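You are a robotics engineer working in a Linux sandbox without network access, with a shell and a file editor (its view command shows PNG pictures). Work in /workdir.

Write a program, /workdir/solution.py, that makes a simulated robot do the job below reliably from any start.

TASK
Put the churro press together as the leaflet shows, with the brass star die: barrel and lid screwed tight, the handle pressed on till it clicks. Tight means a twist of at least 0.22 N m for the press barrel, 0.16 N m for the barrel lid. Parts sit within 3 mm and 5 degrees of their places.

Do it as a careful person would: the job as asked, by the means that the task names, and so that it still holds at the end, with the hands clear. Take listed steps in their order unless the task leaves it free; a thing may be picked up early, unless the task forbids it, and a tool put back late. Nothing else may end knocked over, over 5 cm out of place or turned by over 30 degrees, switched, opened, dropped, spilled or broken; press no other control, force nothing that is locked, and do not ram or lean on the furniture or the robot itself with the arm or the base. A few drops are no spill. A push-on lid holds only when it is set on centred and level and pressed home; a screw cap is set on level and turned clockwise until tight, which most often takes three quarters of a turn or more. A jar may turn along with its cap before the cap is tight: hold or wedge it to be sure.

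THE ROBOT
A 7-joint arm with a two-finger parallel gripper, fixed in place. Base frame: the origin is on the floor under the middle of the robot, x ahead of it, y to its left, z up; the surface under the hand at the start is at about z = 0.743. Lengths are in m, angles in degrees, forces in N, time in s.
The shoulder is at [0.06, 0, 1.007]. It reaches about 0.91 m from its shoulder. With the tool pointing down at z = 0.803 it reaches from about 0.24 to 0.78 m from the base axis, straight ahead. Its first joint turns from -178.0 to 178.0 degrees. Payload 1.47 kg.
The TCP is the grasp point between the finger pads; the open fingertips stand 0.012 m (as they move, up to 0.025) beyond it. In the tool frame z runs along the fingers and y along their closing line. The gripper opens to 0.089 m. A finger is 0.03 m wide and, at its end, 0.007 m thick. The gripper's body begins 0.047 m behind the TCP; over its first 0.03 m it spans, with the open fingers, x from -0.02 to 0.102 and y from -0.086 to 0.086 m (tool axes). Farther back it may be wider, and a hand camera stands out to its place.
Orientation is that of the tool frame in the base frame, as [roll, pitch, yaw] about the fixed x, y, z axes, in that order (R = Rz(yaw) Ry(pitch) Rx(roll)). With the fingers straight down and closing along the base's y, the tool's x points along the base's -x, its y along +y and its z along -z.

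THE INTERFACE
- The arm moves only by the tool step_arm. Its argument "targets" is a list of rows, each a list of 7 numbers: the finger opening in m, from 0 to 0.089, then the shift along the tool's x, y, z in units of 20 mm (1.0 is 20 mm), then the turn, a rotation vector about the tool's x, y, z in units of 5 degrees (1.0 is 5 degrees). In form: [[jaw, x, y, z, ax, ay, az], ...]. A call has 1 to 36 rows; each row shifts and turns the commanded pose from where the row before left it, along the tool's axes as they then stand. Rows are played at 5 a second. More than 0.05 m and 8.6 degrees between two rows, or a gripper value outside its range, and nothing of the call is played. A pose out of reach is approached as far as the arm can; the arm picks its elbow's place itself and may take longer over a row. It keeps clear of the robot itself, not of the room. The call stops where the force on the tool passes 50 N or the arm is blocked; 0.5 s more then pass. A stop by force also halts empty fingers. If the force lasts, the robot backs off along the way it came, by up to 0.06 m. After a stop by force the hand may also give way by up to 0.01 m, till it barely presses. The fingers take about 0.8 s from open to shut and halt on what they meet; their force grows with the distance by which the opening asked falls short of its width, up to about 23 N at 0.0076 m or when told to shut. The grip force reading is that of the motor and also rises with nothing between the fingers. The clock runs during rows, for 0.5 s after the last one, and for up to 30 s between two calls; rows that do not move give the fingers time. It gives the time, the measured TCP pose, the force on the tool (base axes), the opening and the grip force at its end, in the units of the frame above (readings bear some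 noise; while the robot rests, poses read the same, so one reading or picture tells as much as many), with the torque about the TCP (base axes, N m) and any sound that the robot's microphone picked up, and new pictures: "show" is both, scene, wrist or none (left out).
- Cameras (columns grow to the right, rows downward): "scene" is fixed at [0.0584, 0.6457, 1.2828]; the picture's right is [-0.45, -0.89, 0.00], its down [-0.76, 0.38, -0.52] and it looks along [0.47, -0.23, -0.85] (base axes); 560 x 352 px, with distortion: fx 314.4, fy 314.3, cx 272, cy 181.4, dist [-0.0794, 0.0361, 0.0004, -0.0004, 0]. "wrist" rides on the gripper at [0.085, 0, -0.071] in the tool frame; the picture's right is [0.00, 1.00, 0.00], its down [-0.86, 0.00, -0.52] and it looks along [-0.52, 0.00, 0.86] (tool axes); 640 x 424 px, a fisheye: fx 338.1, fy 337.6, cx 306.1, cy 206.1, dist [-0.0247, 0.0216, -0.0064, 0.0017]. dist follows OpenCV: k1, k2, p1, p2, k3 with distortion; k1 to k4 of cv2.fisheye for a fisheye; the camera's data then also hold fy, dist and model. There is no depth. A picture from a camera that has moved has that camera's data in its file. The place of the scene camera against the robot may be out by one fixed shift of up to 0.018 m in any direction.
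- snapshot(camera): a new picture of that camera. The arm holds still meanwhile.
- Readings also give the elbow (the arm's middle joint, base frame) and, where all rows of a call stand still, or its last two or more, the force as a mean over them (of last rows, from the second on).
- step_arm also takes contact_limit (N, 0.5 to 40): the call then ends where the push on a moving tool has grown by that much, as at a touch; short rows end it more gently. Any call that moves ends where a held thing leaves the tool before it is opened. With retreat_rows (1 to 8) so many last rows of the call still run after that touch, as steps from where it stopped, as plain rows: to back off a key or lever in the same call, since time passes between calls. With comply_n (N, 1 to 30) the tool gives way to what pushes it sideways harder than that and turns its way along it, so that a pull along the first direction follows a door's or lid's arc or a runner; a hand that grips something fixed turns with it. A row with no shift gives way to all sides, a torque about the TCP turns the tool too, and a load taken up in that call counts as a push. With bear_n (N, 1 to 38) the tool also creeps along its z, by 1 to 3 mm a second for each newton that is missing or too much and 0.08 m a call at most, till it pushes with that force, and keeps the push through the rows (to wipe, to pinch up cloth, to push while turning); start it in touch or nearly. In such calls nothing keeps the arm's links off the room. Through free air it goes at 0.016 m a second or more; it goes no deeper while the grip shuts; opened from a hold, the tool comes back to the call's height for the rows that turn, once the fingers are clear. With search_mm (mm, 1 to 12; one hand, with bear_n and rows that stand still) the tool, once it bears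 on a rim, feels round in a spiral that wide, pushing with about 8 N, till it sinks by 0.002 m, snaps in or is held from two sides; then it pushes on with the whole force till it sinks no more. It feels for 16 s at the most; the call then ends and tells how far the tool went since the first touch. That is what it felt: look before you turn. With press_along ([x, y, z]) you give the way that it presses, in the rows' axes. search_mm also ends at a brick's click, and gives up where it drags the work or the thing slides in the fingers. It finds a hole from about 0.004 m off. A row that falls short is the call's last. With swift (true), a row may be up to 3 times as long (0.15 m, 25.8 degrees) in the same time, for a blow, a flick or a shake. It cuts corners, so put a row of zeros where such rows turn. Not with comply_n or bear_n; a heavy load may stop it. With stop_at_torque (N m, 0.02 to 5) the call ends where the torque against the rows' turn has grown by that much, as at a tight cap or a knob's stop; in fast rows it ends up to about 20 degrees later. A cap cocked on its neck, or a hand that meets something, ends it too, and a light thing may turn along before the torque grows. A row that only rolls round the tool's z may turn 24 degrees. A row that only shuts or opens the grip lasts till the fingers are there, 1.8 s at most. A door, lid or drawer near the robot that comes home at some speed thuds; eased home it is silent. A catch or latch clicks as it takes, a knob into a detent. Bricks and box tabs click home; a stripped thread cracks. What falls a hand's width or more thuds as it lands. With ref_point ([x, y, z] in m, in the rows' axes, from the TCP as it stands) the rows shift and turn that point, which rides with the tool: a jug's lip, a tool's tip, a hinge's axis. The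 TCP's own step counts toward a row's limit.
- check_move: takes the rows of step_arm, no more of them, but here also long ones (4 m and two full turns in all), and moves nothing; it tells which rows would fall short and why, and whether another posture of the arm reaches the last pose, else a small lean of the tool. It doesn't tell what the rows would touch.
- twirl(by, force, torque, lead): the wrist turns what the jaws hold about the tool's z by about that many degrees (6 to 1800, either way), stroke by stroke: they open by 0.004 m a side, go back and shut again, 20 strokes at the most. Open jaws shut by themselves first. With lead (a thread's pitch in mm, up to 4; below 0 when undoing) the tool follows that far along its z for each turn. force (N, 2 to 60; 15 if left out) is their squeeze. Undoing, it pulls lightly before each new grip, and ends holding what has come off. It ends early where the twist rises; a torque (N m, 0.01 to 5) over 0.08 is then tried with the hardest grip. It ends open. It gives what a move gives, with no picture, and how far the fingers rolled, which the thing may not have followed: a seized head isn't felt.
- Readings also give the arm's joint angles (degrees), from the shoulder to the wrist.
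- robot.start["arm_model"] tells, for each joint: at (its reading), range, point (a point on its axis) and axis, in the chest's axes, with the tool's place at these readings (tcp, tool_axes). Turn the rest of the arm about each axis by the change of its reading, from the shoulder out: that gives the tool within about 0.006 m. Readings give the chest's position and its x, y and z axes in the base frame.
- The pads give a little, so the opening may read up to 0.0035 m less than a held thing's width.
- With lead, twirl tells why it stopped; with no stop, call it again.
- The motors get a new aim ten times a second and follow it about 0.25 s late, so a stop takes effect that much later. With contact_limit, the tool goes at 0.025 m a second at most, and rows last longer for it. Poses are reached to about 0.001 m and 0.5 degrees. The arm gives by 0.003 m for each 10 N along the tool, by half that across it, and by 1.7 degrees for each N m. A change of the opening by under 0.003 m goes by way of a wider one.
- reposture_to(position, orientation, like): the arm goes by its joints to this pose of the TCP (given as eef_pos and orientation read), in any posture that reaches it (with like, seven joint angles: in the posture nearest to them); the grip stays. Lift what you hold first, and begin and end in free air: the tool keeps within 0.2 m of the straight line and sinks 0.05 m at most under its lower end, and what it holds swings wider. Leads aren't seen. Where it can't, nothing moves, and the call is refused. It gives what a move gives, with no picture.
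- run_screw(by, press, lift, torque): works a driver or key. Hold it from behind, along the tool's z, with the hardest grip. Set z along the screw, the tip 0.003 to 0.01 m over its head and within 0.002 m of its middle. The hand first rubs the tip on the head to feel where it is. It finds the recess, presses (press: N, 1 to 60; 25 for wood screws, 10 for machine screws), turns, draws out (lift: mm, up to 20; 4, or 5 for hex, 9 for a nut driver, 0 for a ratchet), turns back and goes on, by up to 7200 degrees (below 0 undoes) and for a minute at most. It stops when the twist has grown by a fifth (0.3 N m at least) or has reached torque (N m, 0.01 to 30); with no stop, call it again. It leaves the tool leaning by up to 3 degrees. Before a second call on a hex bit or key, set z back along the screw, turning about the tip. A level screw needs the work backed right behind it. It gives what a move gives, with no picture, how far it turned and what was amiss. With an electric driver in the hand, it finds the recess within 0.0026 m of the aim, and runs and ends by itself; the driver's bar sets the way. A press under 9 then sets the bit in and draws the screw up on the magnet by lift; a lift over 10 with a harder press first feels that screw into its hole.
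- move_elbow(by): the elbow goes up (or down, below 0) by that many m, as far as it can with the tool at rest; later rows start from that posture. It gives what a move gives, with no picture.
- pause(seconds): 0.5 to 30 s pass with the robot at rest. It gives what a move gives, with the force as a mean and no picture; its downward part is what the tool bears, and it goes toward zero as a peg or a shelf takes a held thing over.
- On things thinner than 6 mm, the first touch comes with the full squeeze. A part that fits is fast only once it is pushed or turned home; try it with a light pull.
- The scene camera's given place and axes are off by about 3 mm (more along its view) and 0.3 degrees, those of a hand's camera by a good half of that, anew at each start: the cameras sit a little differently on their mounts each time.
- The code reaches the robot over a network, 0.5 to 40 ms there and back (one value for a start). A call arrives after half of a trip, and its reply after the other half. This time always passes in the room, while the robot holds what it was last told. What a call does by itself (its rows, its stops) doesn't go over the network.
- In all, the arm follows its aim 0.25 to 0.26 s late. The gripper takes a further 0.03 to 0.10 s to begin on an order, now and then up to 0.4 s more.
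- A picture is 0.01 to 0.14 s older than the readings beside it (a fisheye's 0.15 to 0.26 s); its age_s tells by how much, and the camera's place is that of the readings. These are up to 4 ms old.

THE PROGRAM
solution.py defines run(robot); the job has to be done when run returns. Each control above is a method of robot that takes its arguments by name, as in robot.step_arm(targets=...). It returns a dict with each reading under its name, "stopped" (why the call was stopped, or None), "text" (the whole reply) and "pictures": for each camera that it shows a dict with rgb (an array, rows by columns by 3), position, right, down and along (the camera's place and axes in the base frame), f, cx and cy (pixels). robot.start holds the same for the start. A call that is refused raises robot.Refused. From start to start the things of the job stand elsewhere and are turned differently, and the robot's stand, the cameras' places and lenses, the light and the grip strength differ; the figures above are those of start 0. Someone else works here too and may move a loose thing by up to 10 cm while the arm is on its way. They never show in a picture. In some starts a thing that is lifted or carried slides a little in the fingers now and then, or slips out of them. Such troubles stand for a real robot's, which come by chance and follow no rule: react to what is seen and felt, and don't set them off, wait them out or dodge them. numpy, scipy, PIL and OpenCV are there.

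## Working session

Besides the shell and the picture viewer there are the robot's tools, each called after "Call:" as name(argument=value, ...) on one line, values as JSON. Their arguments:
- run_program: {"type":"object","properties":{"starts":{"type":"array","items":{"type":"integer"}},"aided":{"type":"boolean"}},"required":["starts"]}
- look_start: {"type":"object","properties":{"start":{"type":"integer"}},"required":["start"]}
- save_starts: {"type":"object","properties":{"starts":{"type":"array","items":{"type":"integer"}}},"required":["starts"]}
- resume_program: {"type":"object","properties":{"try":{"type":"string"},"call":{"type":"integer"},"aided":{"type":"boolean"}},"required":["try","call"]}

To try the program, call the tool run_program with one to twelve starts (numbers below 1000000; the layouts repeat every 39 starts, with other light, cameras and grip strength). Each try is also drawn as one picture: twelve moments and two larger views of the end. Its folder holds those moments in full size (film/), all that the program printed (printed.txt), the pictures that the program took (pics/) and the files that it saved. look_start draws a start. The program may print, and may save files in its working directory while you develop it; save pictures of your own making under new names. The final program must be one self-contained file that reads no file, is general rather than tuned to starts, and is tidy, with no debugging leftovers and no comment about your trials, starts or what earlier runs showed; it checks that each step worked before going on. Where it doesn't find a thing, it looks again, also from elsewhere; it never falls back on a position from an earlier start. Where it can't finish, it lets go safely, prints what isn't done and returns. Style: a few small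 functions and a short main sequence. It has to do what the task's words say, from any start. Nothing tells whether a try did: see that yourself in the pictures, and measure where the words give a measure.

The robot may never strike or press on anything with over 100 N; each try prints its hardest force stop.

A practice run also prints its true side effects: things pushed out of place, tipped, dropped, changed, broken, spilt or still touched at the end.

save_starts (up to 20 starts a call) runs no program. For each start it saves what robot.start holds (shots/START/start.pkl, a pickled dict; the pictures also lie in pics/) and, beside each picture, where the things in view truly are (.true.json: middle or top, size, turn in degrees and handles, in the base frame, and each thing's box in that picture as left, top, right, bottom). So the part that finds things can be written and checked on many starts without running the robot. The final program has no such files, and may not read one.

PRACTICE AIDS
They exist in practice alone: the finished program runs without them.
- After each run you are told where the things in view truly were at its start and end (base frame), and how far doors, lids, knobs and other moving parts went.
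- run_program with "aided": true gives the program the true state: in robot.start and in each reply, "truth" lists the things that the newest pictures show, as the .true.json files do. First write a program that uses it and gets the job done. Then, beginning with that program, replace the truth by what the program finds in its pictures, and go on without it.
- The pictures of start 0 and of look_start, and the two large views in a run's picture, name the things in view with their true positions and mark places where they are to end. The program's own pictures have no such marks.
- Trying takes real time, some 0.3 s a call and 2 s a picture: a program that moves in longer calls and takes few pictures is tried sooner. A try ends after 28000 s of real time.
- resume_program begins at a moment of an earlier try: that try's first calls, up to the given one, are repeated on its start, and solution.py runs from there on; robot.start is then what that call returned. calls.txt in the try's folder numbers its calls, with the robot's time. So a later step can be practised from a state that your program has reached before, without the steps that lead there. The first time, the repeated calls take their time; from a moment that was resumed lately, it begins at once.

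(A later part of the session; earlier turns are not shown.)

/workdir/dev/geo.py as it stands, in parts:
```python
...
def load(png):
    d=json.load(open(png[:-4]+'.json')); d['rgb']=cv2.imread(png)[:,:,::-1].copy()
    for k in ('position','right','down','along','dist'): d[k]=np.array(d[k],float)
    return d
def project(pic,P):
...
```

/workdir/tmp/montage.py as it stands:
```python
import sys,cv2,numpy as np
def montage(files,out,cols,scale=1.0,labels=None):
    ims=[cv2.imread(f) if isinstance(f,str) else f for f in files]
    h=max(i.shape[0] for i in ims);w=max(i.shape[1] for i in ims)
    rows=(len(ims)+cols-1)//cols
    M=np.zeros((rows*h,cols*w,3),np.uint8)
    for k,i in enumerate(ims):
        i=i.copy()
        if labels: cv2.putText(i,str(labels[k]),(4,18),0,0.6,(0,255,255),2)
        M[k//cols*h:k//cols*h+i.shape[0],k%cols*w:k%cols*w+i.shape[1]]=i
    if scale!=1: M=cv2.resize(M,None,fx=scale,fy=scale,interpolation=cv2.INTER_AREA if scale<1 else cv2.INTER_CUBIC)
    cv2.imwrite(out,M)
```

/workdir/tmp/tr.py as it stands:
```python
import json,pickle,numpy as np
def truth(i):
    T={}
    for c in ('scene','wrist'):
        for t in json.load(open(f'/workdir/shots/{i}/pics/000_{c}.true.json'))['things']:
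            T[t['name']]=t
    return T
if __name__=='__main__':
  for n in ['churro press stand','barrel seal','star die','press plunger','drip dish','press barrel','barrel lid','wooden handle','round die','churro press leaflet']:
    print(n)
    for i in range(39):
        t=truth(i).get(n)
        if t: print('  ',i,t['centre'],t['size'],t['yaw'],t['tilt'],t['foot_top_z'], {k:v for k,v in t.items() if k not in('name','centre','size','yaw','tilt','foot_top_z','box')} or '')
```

View /workdir/start0/pics/000_scene.png

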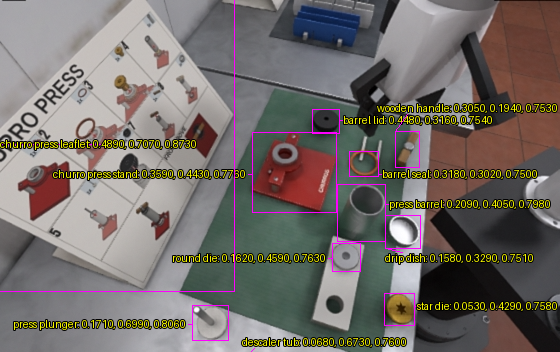

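View /workdir/shots/0/pics/000_wrist.png

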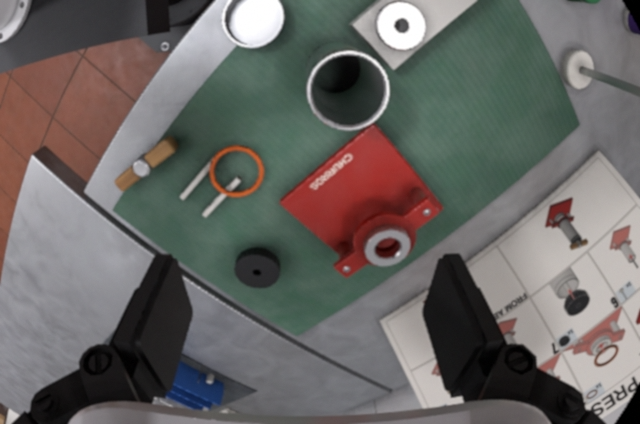

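```bash
cd /workdir; python3 -c "
import pickle,sys,numpy as np
sys.path.insert(0,'tmp')
from montage import montage
L=pickle.load(open('runs/013_start19/log.pkl','rb'))
for l in L: print(l['tag'],l['p'],l['w'],l['pic']['rgb'].shape, {k:v for k,v in l['pic'].items() if k!='rgb'} if l is L[3] else '')
montage([l['pic']['rgb'][:,:,::-1] for l in L if l['tag']=='shape'],'tmp/m1.png',2,1.5)
montage([l['pic']['rgb'][:,:,::-1] for l in L if l['tag']=='cal'],'tmp/m2.png',3,0.8)
"
```

```text
shape [ 0.422  -0.1033  0.9808] 0.0891 (352, 560, 3) 
shape [ 0.422  -0.1033  0.9808] 0.0 (352, 560, 3) 
shape [ 0.4204 -0.1005  0.9787] 0.0457 (352, 560, 3) 
cal [0.5415 0.1761 0.9303] 0.0888 (424, 640, 3) {'position': array([0.4982, 0.1024, 1.0009]), 'right': array([-0.8672,  0.498 ,  0.001 ]), 'down': array([0.4281, 0.7443, 0.5126]), 'along': array([ 0.2545,  0.445 , -0.8586]), 'f': 338.1, 'cx': 306.1, 'cy': 206.1, 'fy': 337.6, 'dist': array([-0.0247,  0.0216, -0.0064,  0.0017]), 'model': 'fisheye', 'age_s': 0.197}
cal [0.5414 0.1764 0.9304] 0.0888 (424, 640, 3) 
cal [0.5413 0.1759 0.9294] 0.0888 (424, 640, 3) 
cal [0.5407 0.176  0.9299] 0.0888 (424, 640, 3) 
cal [0.5408 0.177  0.9306] 0.0888 (424, 640, 3) 
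cal [0.5411 0.1762 0.8606] 0.0888 (424, 640, 3) 
cal [0.5418 0.1762 0.8602] 0.0888 (424, 640, 3) 
cal [0.5416 0.1766 0.8599] 0.0888 (424, 640, 3) 
cal [0.5407 0.1761 0.8598] 0.0888 (424, 640, 3) 
churro press stand [0.5375 0.1185 0.949 ] 0.0698 (424, 640, 3) 
```

View /workdir/tmp/m1.png

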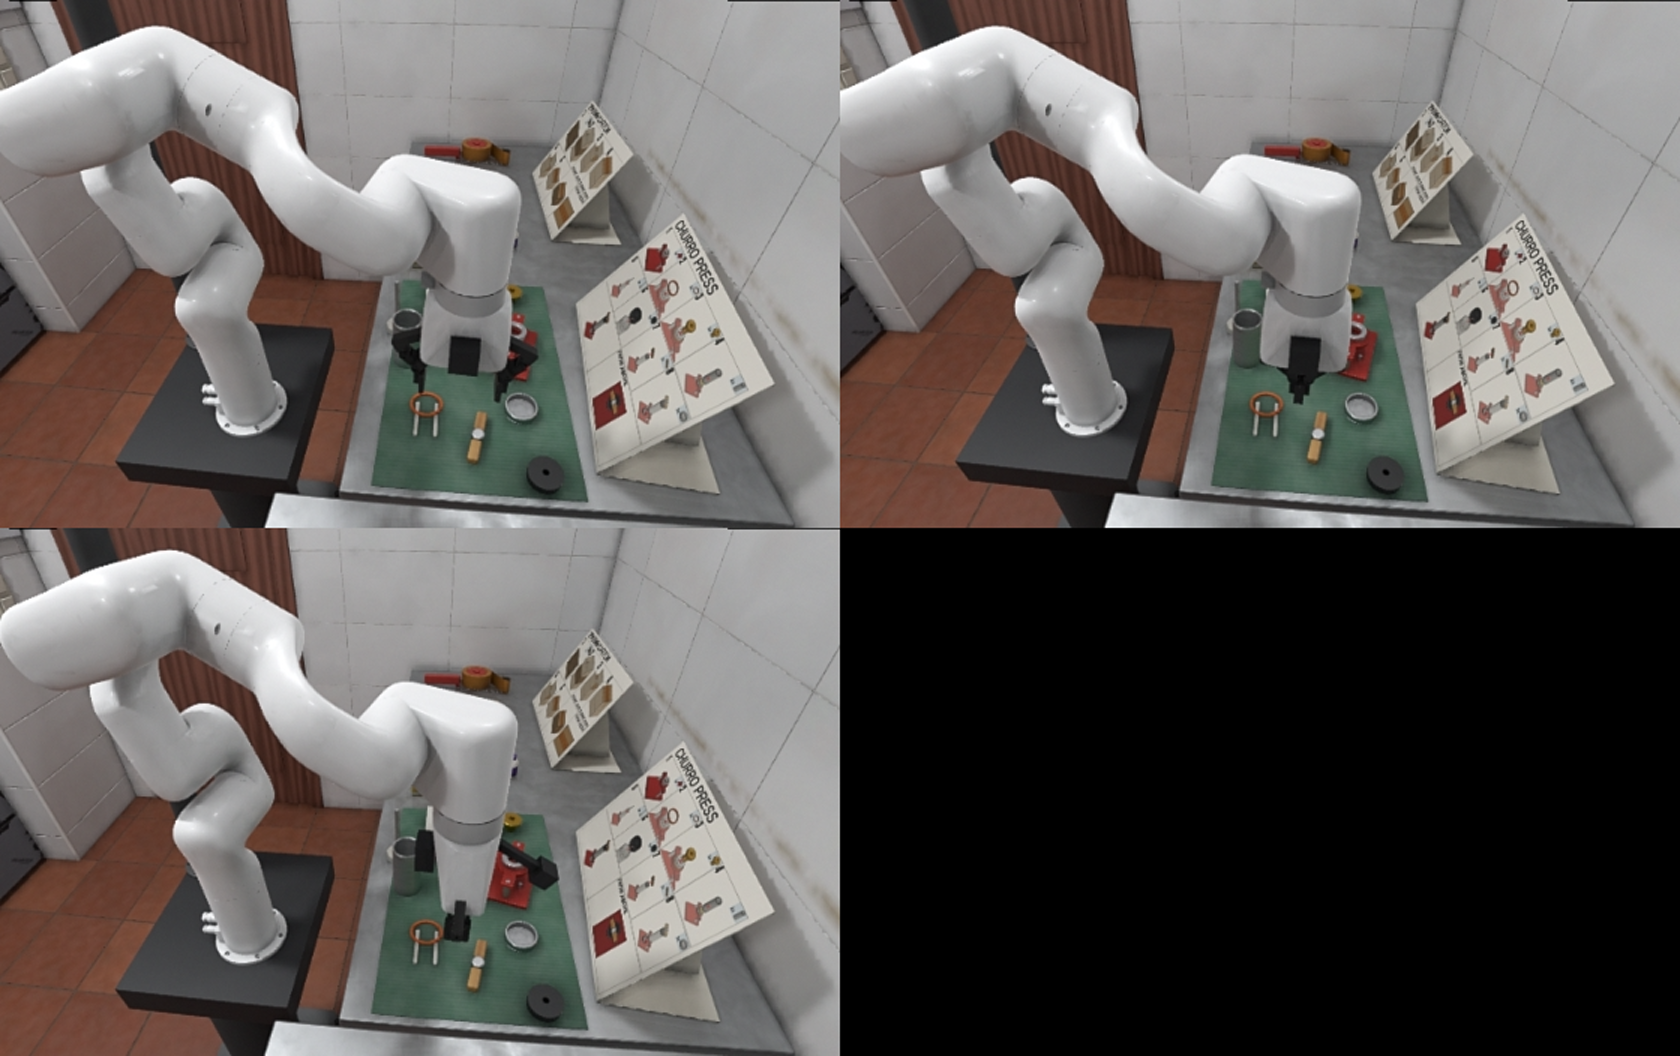

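View /workdir/tmp/m2.png

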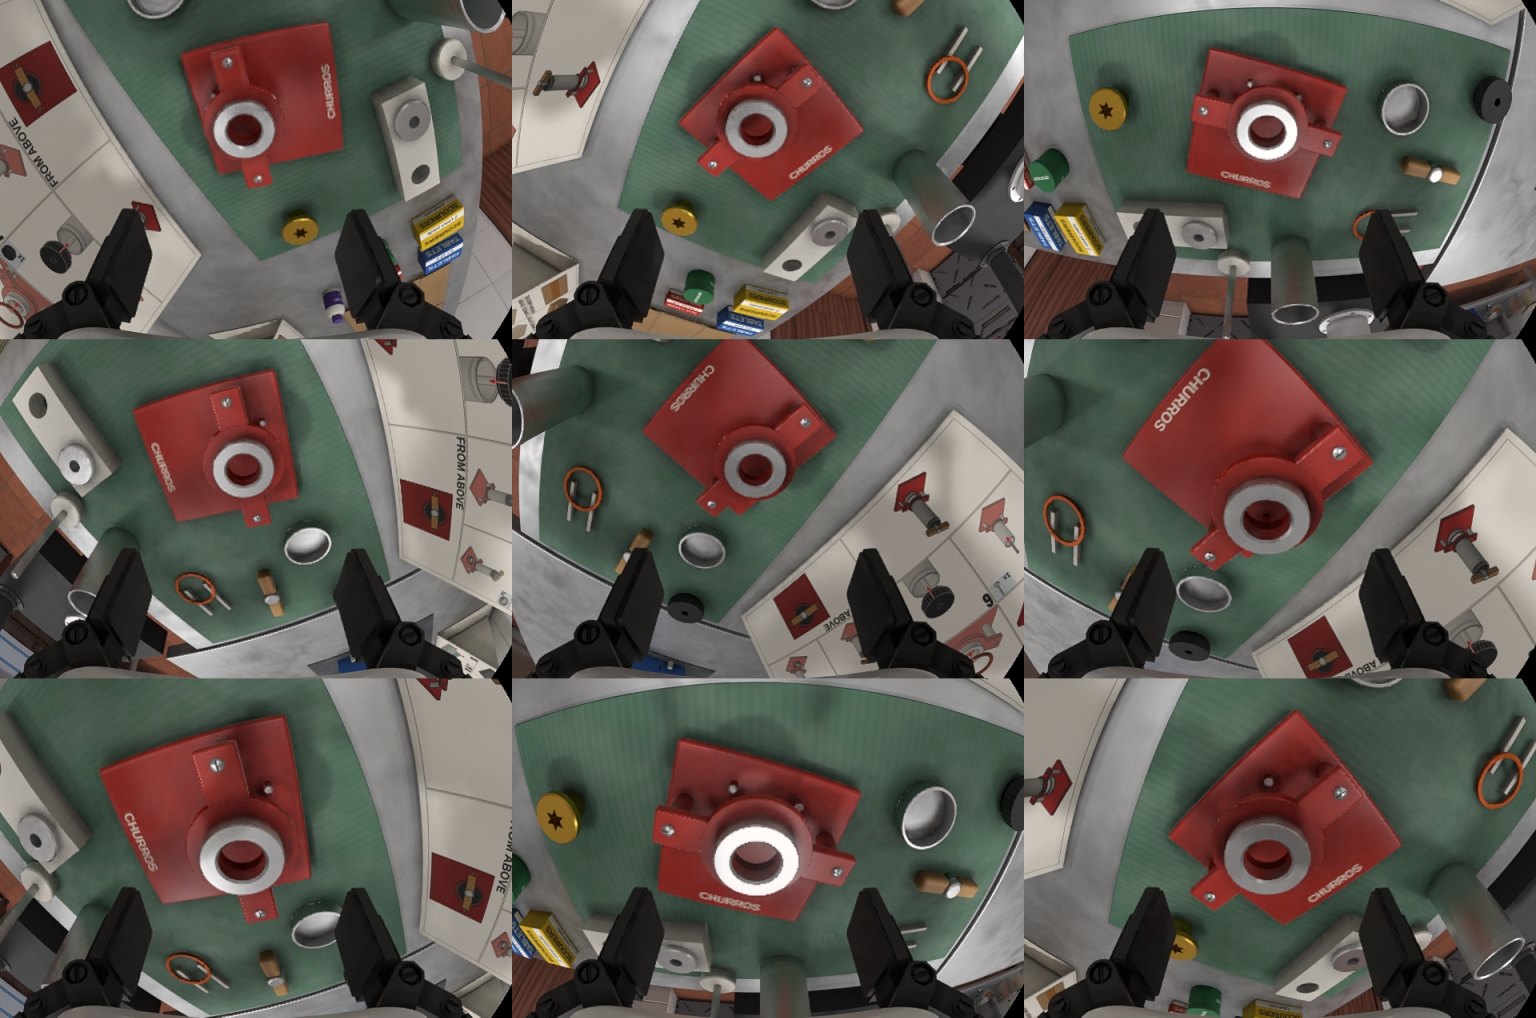

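```bash
cd /workdir; python3 -c "
import pickle,sys,numpy as np
sys.path.insert(0,'tmp'); sys.path.insert(0,'dev')
from tr import truth
from geo import *
from montage import montage
import cv2
L=pickle.load(open('runs/013_start19/log.pkl','rb'))
np.set_printoptions(precision=4,suppress=True)
from scipy.spatial.transform import Rotation as Rot
for l in L[3:]:
    p=l['pic']; A=np.array([p['right'],p['down'],p['along']]).T
    print(l['R'].T@(p['position']-l['p']), Rot.from_matrix(l['R'].T@A).as_euler('zyx',degrees=True), np.round(l['q']))
ims=[cv2.resize(l['pic']['rgb'][130:310,200:410,::-1],None,fx=3.5,fy=3.5,interpolation=cv2.INTER_CUBIC) for l in L[8:12]]
montage(ims,'tmp/m1.png',2)
out=[]
for i in range(39):
    T=truth(i); s=T['churro press stand']; y=np.radians(s['yaw']+90); n=np.array(s['centre'][:2])+0.025*np.array([np.cos(y),np.sin(y)])
    out.append((i,round(float(np.hypot(n[0]-0.06,n[1])),3),s['foot_top_z'][0]))
print(out)
"; ls runs/011_start30/pics runs/007_start30/pics | tr '\n' ' '
```

```text
[ 0.0857  0.0009 -0.0703] [ 89.9627 -31.0383   0.0213] [  1.  11.  21. 110.  -4.  60. 143.]
[ 0.0846  0.001  -0.0701] [ 89.9432 -31.0661  -0.0839] [ -3.  11.  25. 111.  -5.  60.  84.]
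[ 0.0841  0.0004 -0.0701] [ 90.0242 -31.1026  -0.1146] [ -8.  12.  30. 111.  -7.  59.  25.]
[ 0.0844 -0.001  -0.07  ] [ 90.0005 -31.2844  -0.1057] [-16.  12.  39. 111.  -9.  59. -33.]
[ 0.085  -0.0011 -0.0701] [ 89.983  -31.2515   0.0214] [-21.  14.  45. 111. -11.  60. -92.]
[ 0.0854 -0.0012 -0.0702] [ 89.9988 -31.2573   0.0155] [-19.  20.  42. 116. -17.  50. -87.]
[ 0.0841 -0.0008 -0.0704] [ 89.9811 -31.2601  -0.0861] [-10.  18.  32. 116. -12.  49. -31.]
[ 0.0841  0.0005 -0.0705] [ 89.9305 -31.0799  -0.1957] [ -1.  17.  22. 116.  -8.  49.  26.]
[ 0.0847  0.0012 -0.0704] [ 90.0292 -31.0497  -0.0293] [  4.  16.  17. 116.  -6.  49.  85.]
[ 0.0854 -0.001  -0.0702] [ 90.0118 -31.213    0.0481] [-23.   7.  38. 114.  -4.  61. -97.]
[(0, 0.559, 0.743), (1, 0.476, 0.743), (2, 0.503, 0.743), (3, 0.677, 0.743), (4, 0.512, 0.743), (5, 0.604, 0.743), (6, 0.704, 0.743), (7, 0.501, 0.743), (8, 0.627, 0.743), (9, 0.685, 0.743), (10, 0.621, 0.743), (11, 0.485, 0.743), (12, 0.624, 0.743), (13, 0.71, 0.743), (14, 0.571, 0.743), (15, 0.521, 0.743), (16, 0.569, 0.743), (17, 0.676, 0.743), (18, 0.59, 0.743), (19, 0.512, 0.743), (20, 0.561, 0.743), (21, 0.642, 0.743), (22, 0.575, 0.743), (23, 0.63, 0.743), (24, 0.576, 0.743), (25, 0.506, 0.743), (26, 0.617, 0.743), (27, 0.587, 0.743), (28, 0.51, 0.743), (29, 0.657, 0.743), (30, 0.594, 0.743), (31, 0.588, 0.743), (32, 0.653, 0.743), (33, 0.67, 0.743), (34, 0.645, 0.743), (35, 0.661, 0.743), (36, 0.54, 0.743), (37, 0.601, 0.743), (38, 0.657, 0.743)]
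runs/007_start30/pics: 000_scene.json 000_scene.png 000_wrist.json 000_wrist.png 032_wrist.json 032_wrist.png 038_wrist.json 038_wrist.png 041_wrist.json 041_wrist.png 045_wrist.json 045_wrist.png 047_wrist.json 047_wrist.png 052_wrist.json 052_wrist.png  runs/011_start30/pics: 000_scene.json 000_scene.png 000_wrist.json 000_wrist.png 034_wrist.json 034_wrist.png 036_wrist.json 036_wrist.png 040_wrist.json 040_wrist.png 062_wrist.json 062_wrist.png 066_wrist.json 066_wrist.png 095_wrist.json 095_wrist.png 098_wrist.json 098_wrist.png 101_wrist.json 101_wrist.png 104_wrist.json 104_wrist.png 107_wrist.json 107_wrist.png 130_wrist.json 130_wrist.png 133_wrist.json 133_wrist.png 136_wrist.json 136_wrist.png 154_wrist.json 154_wrist.png 156_wrist.json 156_wrist.png 159_wrist.json 159_wrist.png 162_wrist.json 162_wrist.png 165_wrist.json 165_wrist.png 168_wrist.json 168_wrist.png 195_wrist.json 195_wrist.png 197_wrist.json 197_wrist.png 199_wrist.json 199_wrist.png 203_wrist.json 203_wrist.png 
```

View /workdir/tmp/m1.png

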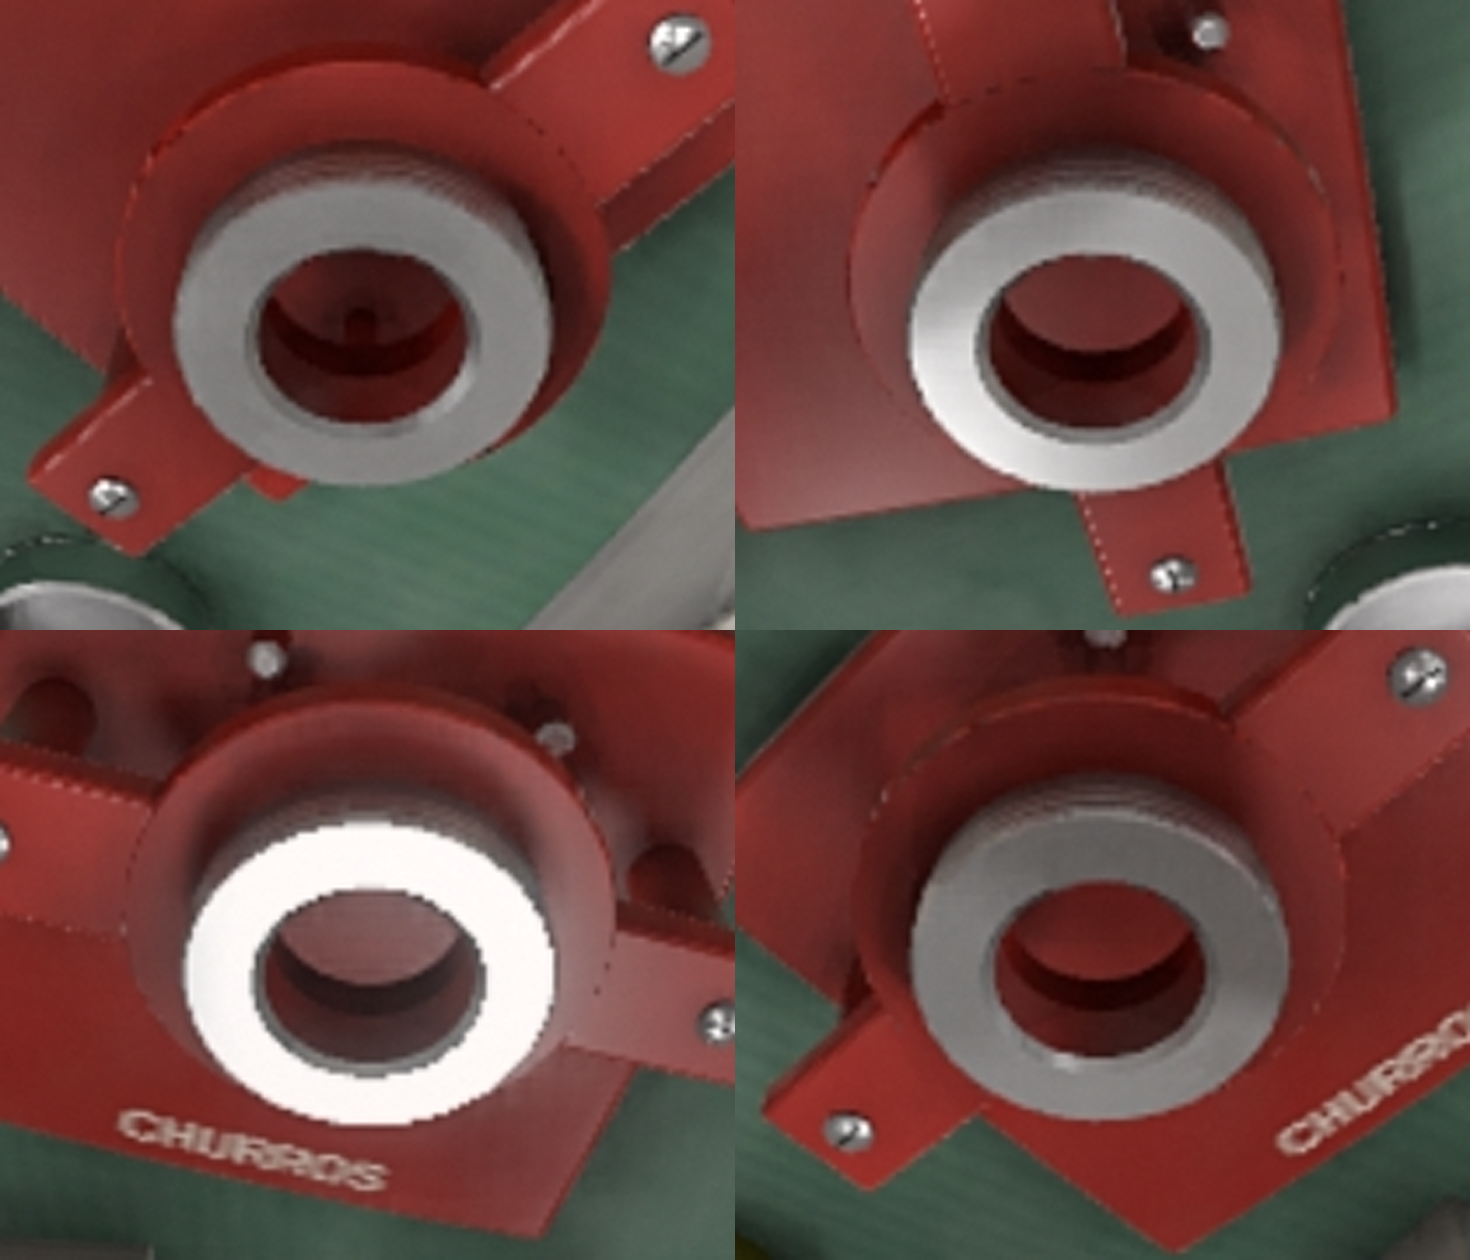

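```bash
cd /workdir; python3 -c "
import glob,sys,cv2
sys.path.insert(0,'tmp')
from montage import montage
f=sorted(glob.glob('runs/011_start30/pics/*_wrist.png'))[1:]
sel=[x for x in f if x.split('/')[-1][:3] in ('034','036','040','062','066','095','098','130','133','154','156','195')]
montage([cv2.imread(x)[100:424,130:490] for x in sel],'tmp/m1.png',4,1.25,[x.split('/')[-1][:3] for x in sel])
"
```

```text
(no output)
```

View /workdir/tmp/m1.png

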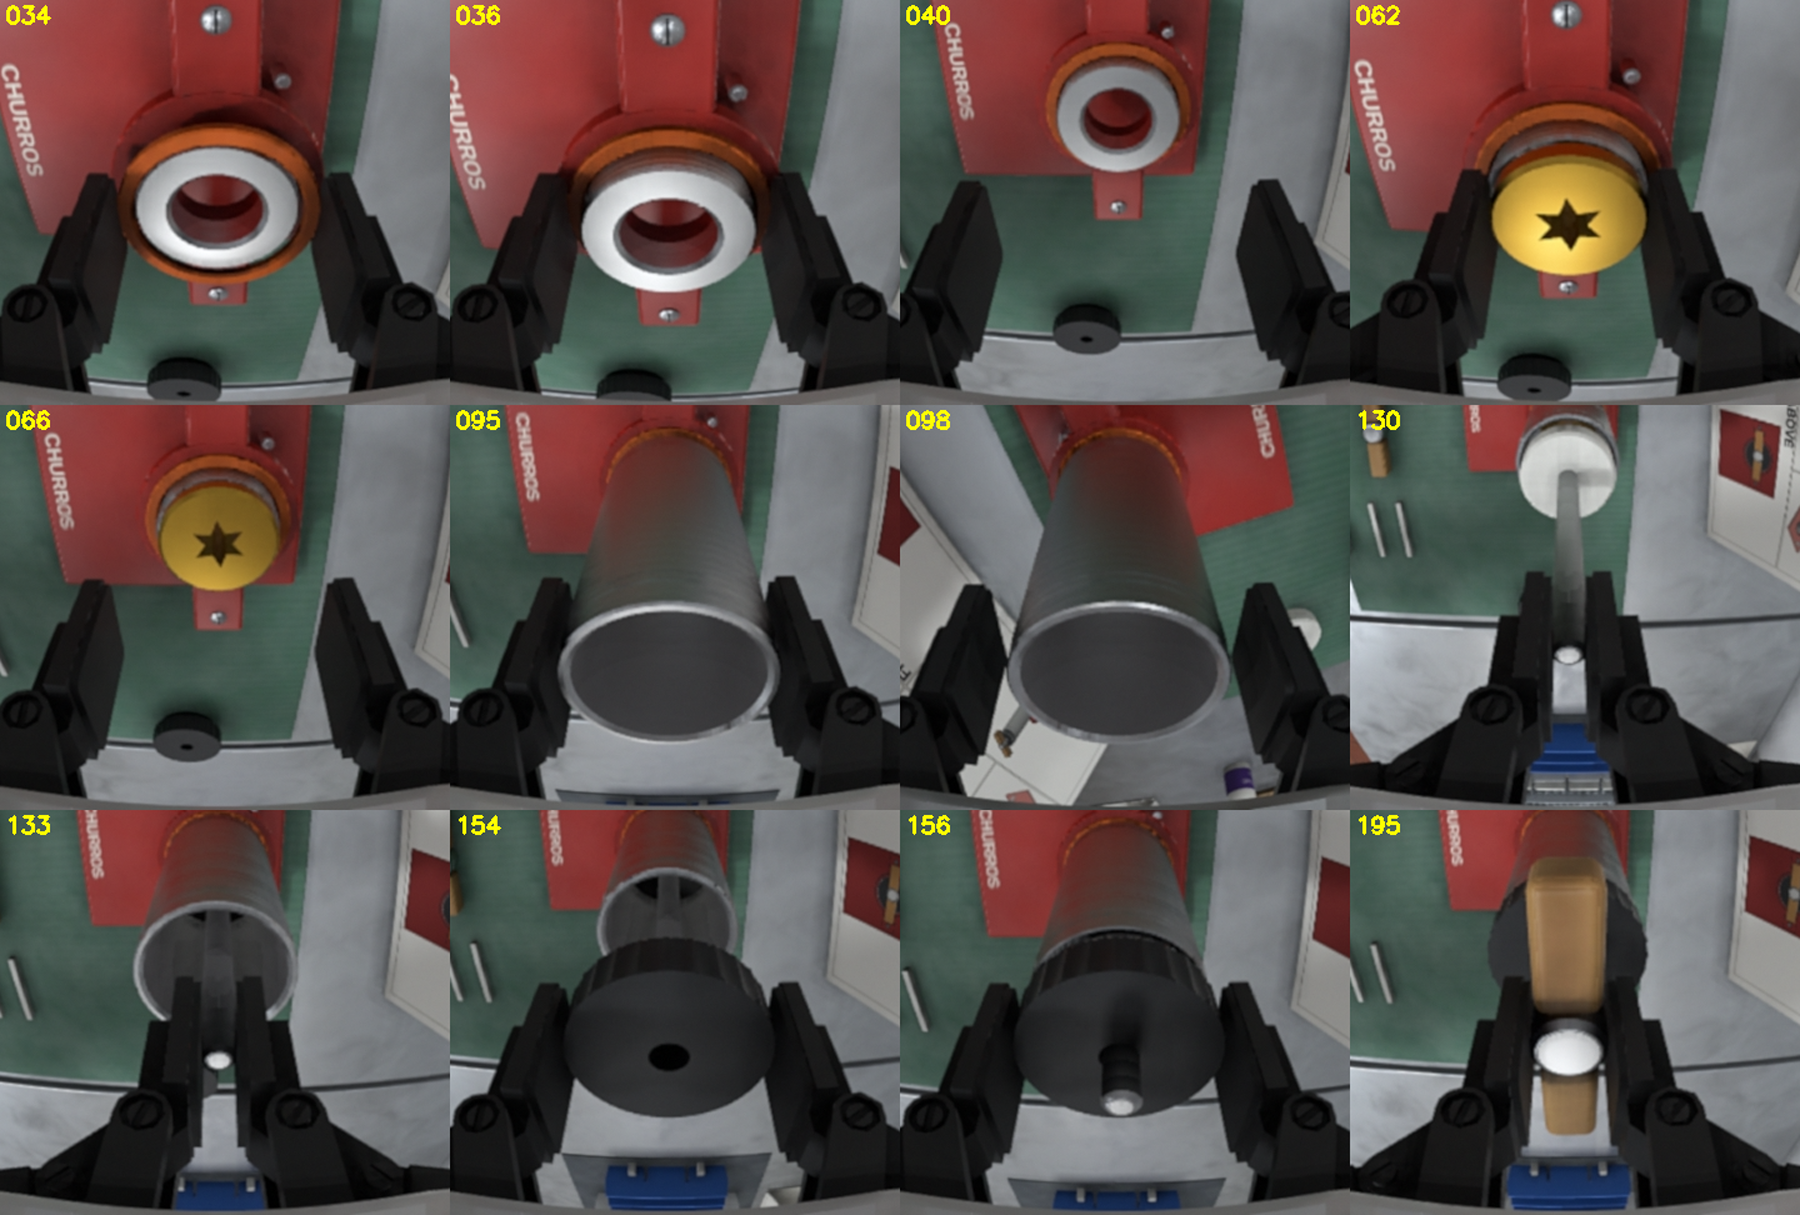

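```bash
cd /workdir; cat > tmp/lay.py <<'E'
import pickle,sys,numpy as np,cv2
sys.path.insert(0,'tmp'); sys.path.insert(0,'dev')
from tr import truth
from geo import *
from montage import montage
ims=[]
for i in range(39):
    s=pickle.load(open(f'shots/{i}/start.pkl','rb')); T=truth(i)
    x,y=np.meshgrid(np.arange(-0.2,1.1,0.005),np.arange(1.0,-1.0,-0.005))
    P=np.stack([x,y,0*x+0.743],-1); acc=np.zeros(x.shape+(3,),np.uint8)
    for k,c in enumerate(('scene','wrist')):
        p=s['pictures'][c]; uv=project(p,P).astype(np.float32)
        ok=((P-p['position'])@p['along']>0.1)
        im=cv2.remap(p['rgb'],uv[...,0],uv[...,1],cv2.INTER_LINEAR).astype(float)
        g=(im[...,1]>1.12*im[...,0])&(im[...,1]>1.05*im[...,2])&(im[...,1]>30)&ok
        acc[...,k]=g*130
    px=lambda q:(int((q[0]+0.2)/0.005),int((1.0-q[1])/0.005))
    cv2.circle(acc,px(s['eef_pos']),4,(0,255,255),2); cv2.circle(acc,px((0.06,0)),5,(255,255,255),1)
    for n,t in T.items():
        task=n in ['churro press stand','barrel seal','star die','press plunger','drip dish','press barrel','barrel lid','wooden handle']
        cv2.circle(acc,px(t['centre']),3 if task else 2,(0,0,255) if 'stand' in n else (255,255,255) if task else (255,0,255),-1)
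    ims.append(acc[30:380,10:220])
    if i<8: print(s['eef_pos'],s['orientation'],s['width'])
montage(ims,'tmp/m1.png',10,0.9,list(range(39)))
E
python3 tmp/lay.py
```

```text
[0.2479, 0.3769, 1.0022] [180.0, 0.0, 180.0] 0.089
[0.2223, 0.3994, 1.0186] [-180.0, 0.0, -180.0] 0.0887
[0.5307, 0.0041, 0.9979] [180.0, 0.0, 180.0] 0.0889
[0.3875, 0.2529, 1.0841] [180.0, 0.0, -180.0] 0.0889
[0.227, 0.2931, 1.0279] [-180.0, 0.0, -180.0] 0.0887
[0.1882, 0.3909, 1.0051] [-180.0, 0.0, 180.0] 0.0887
[0.3914, 0.0082, 1.0499] [-180.0, 0.0, 180.0] 0.0887
[0.4911, -0.1809, 1.0023] [-180.0, 0.0, -180.0] 0.0887
```

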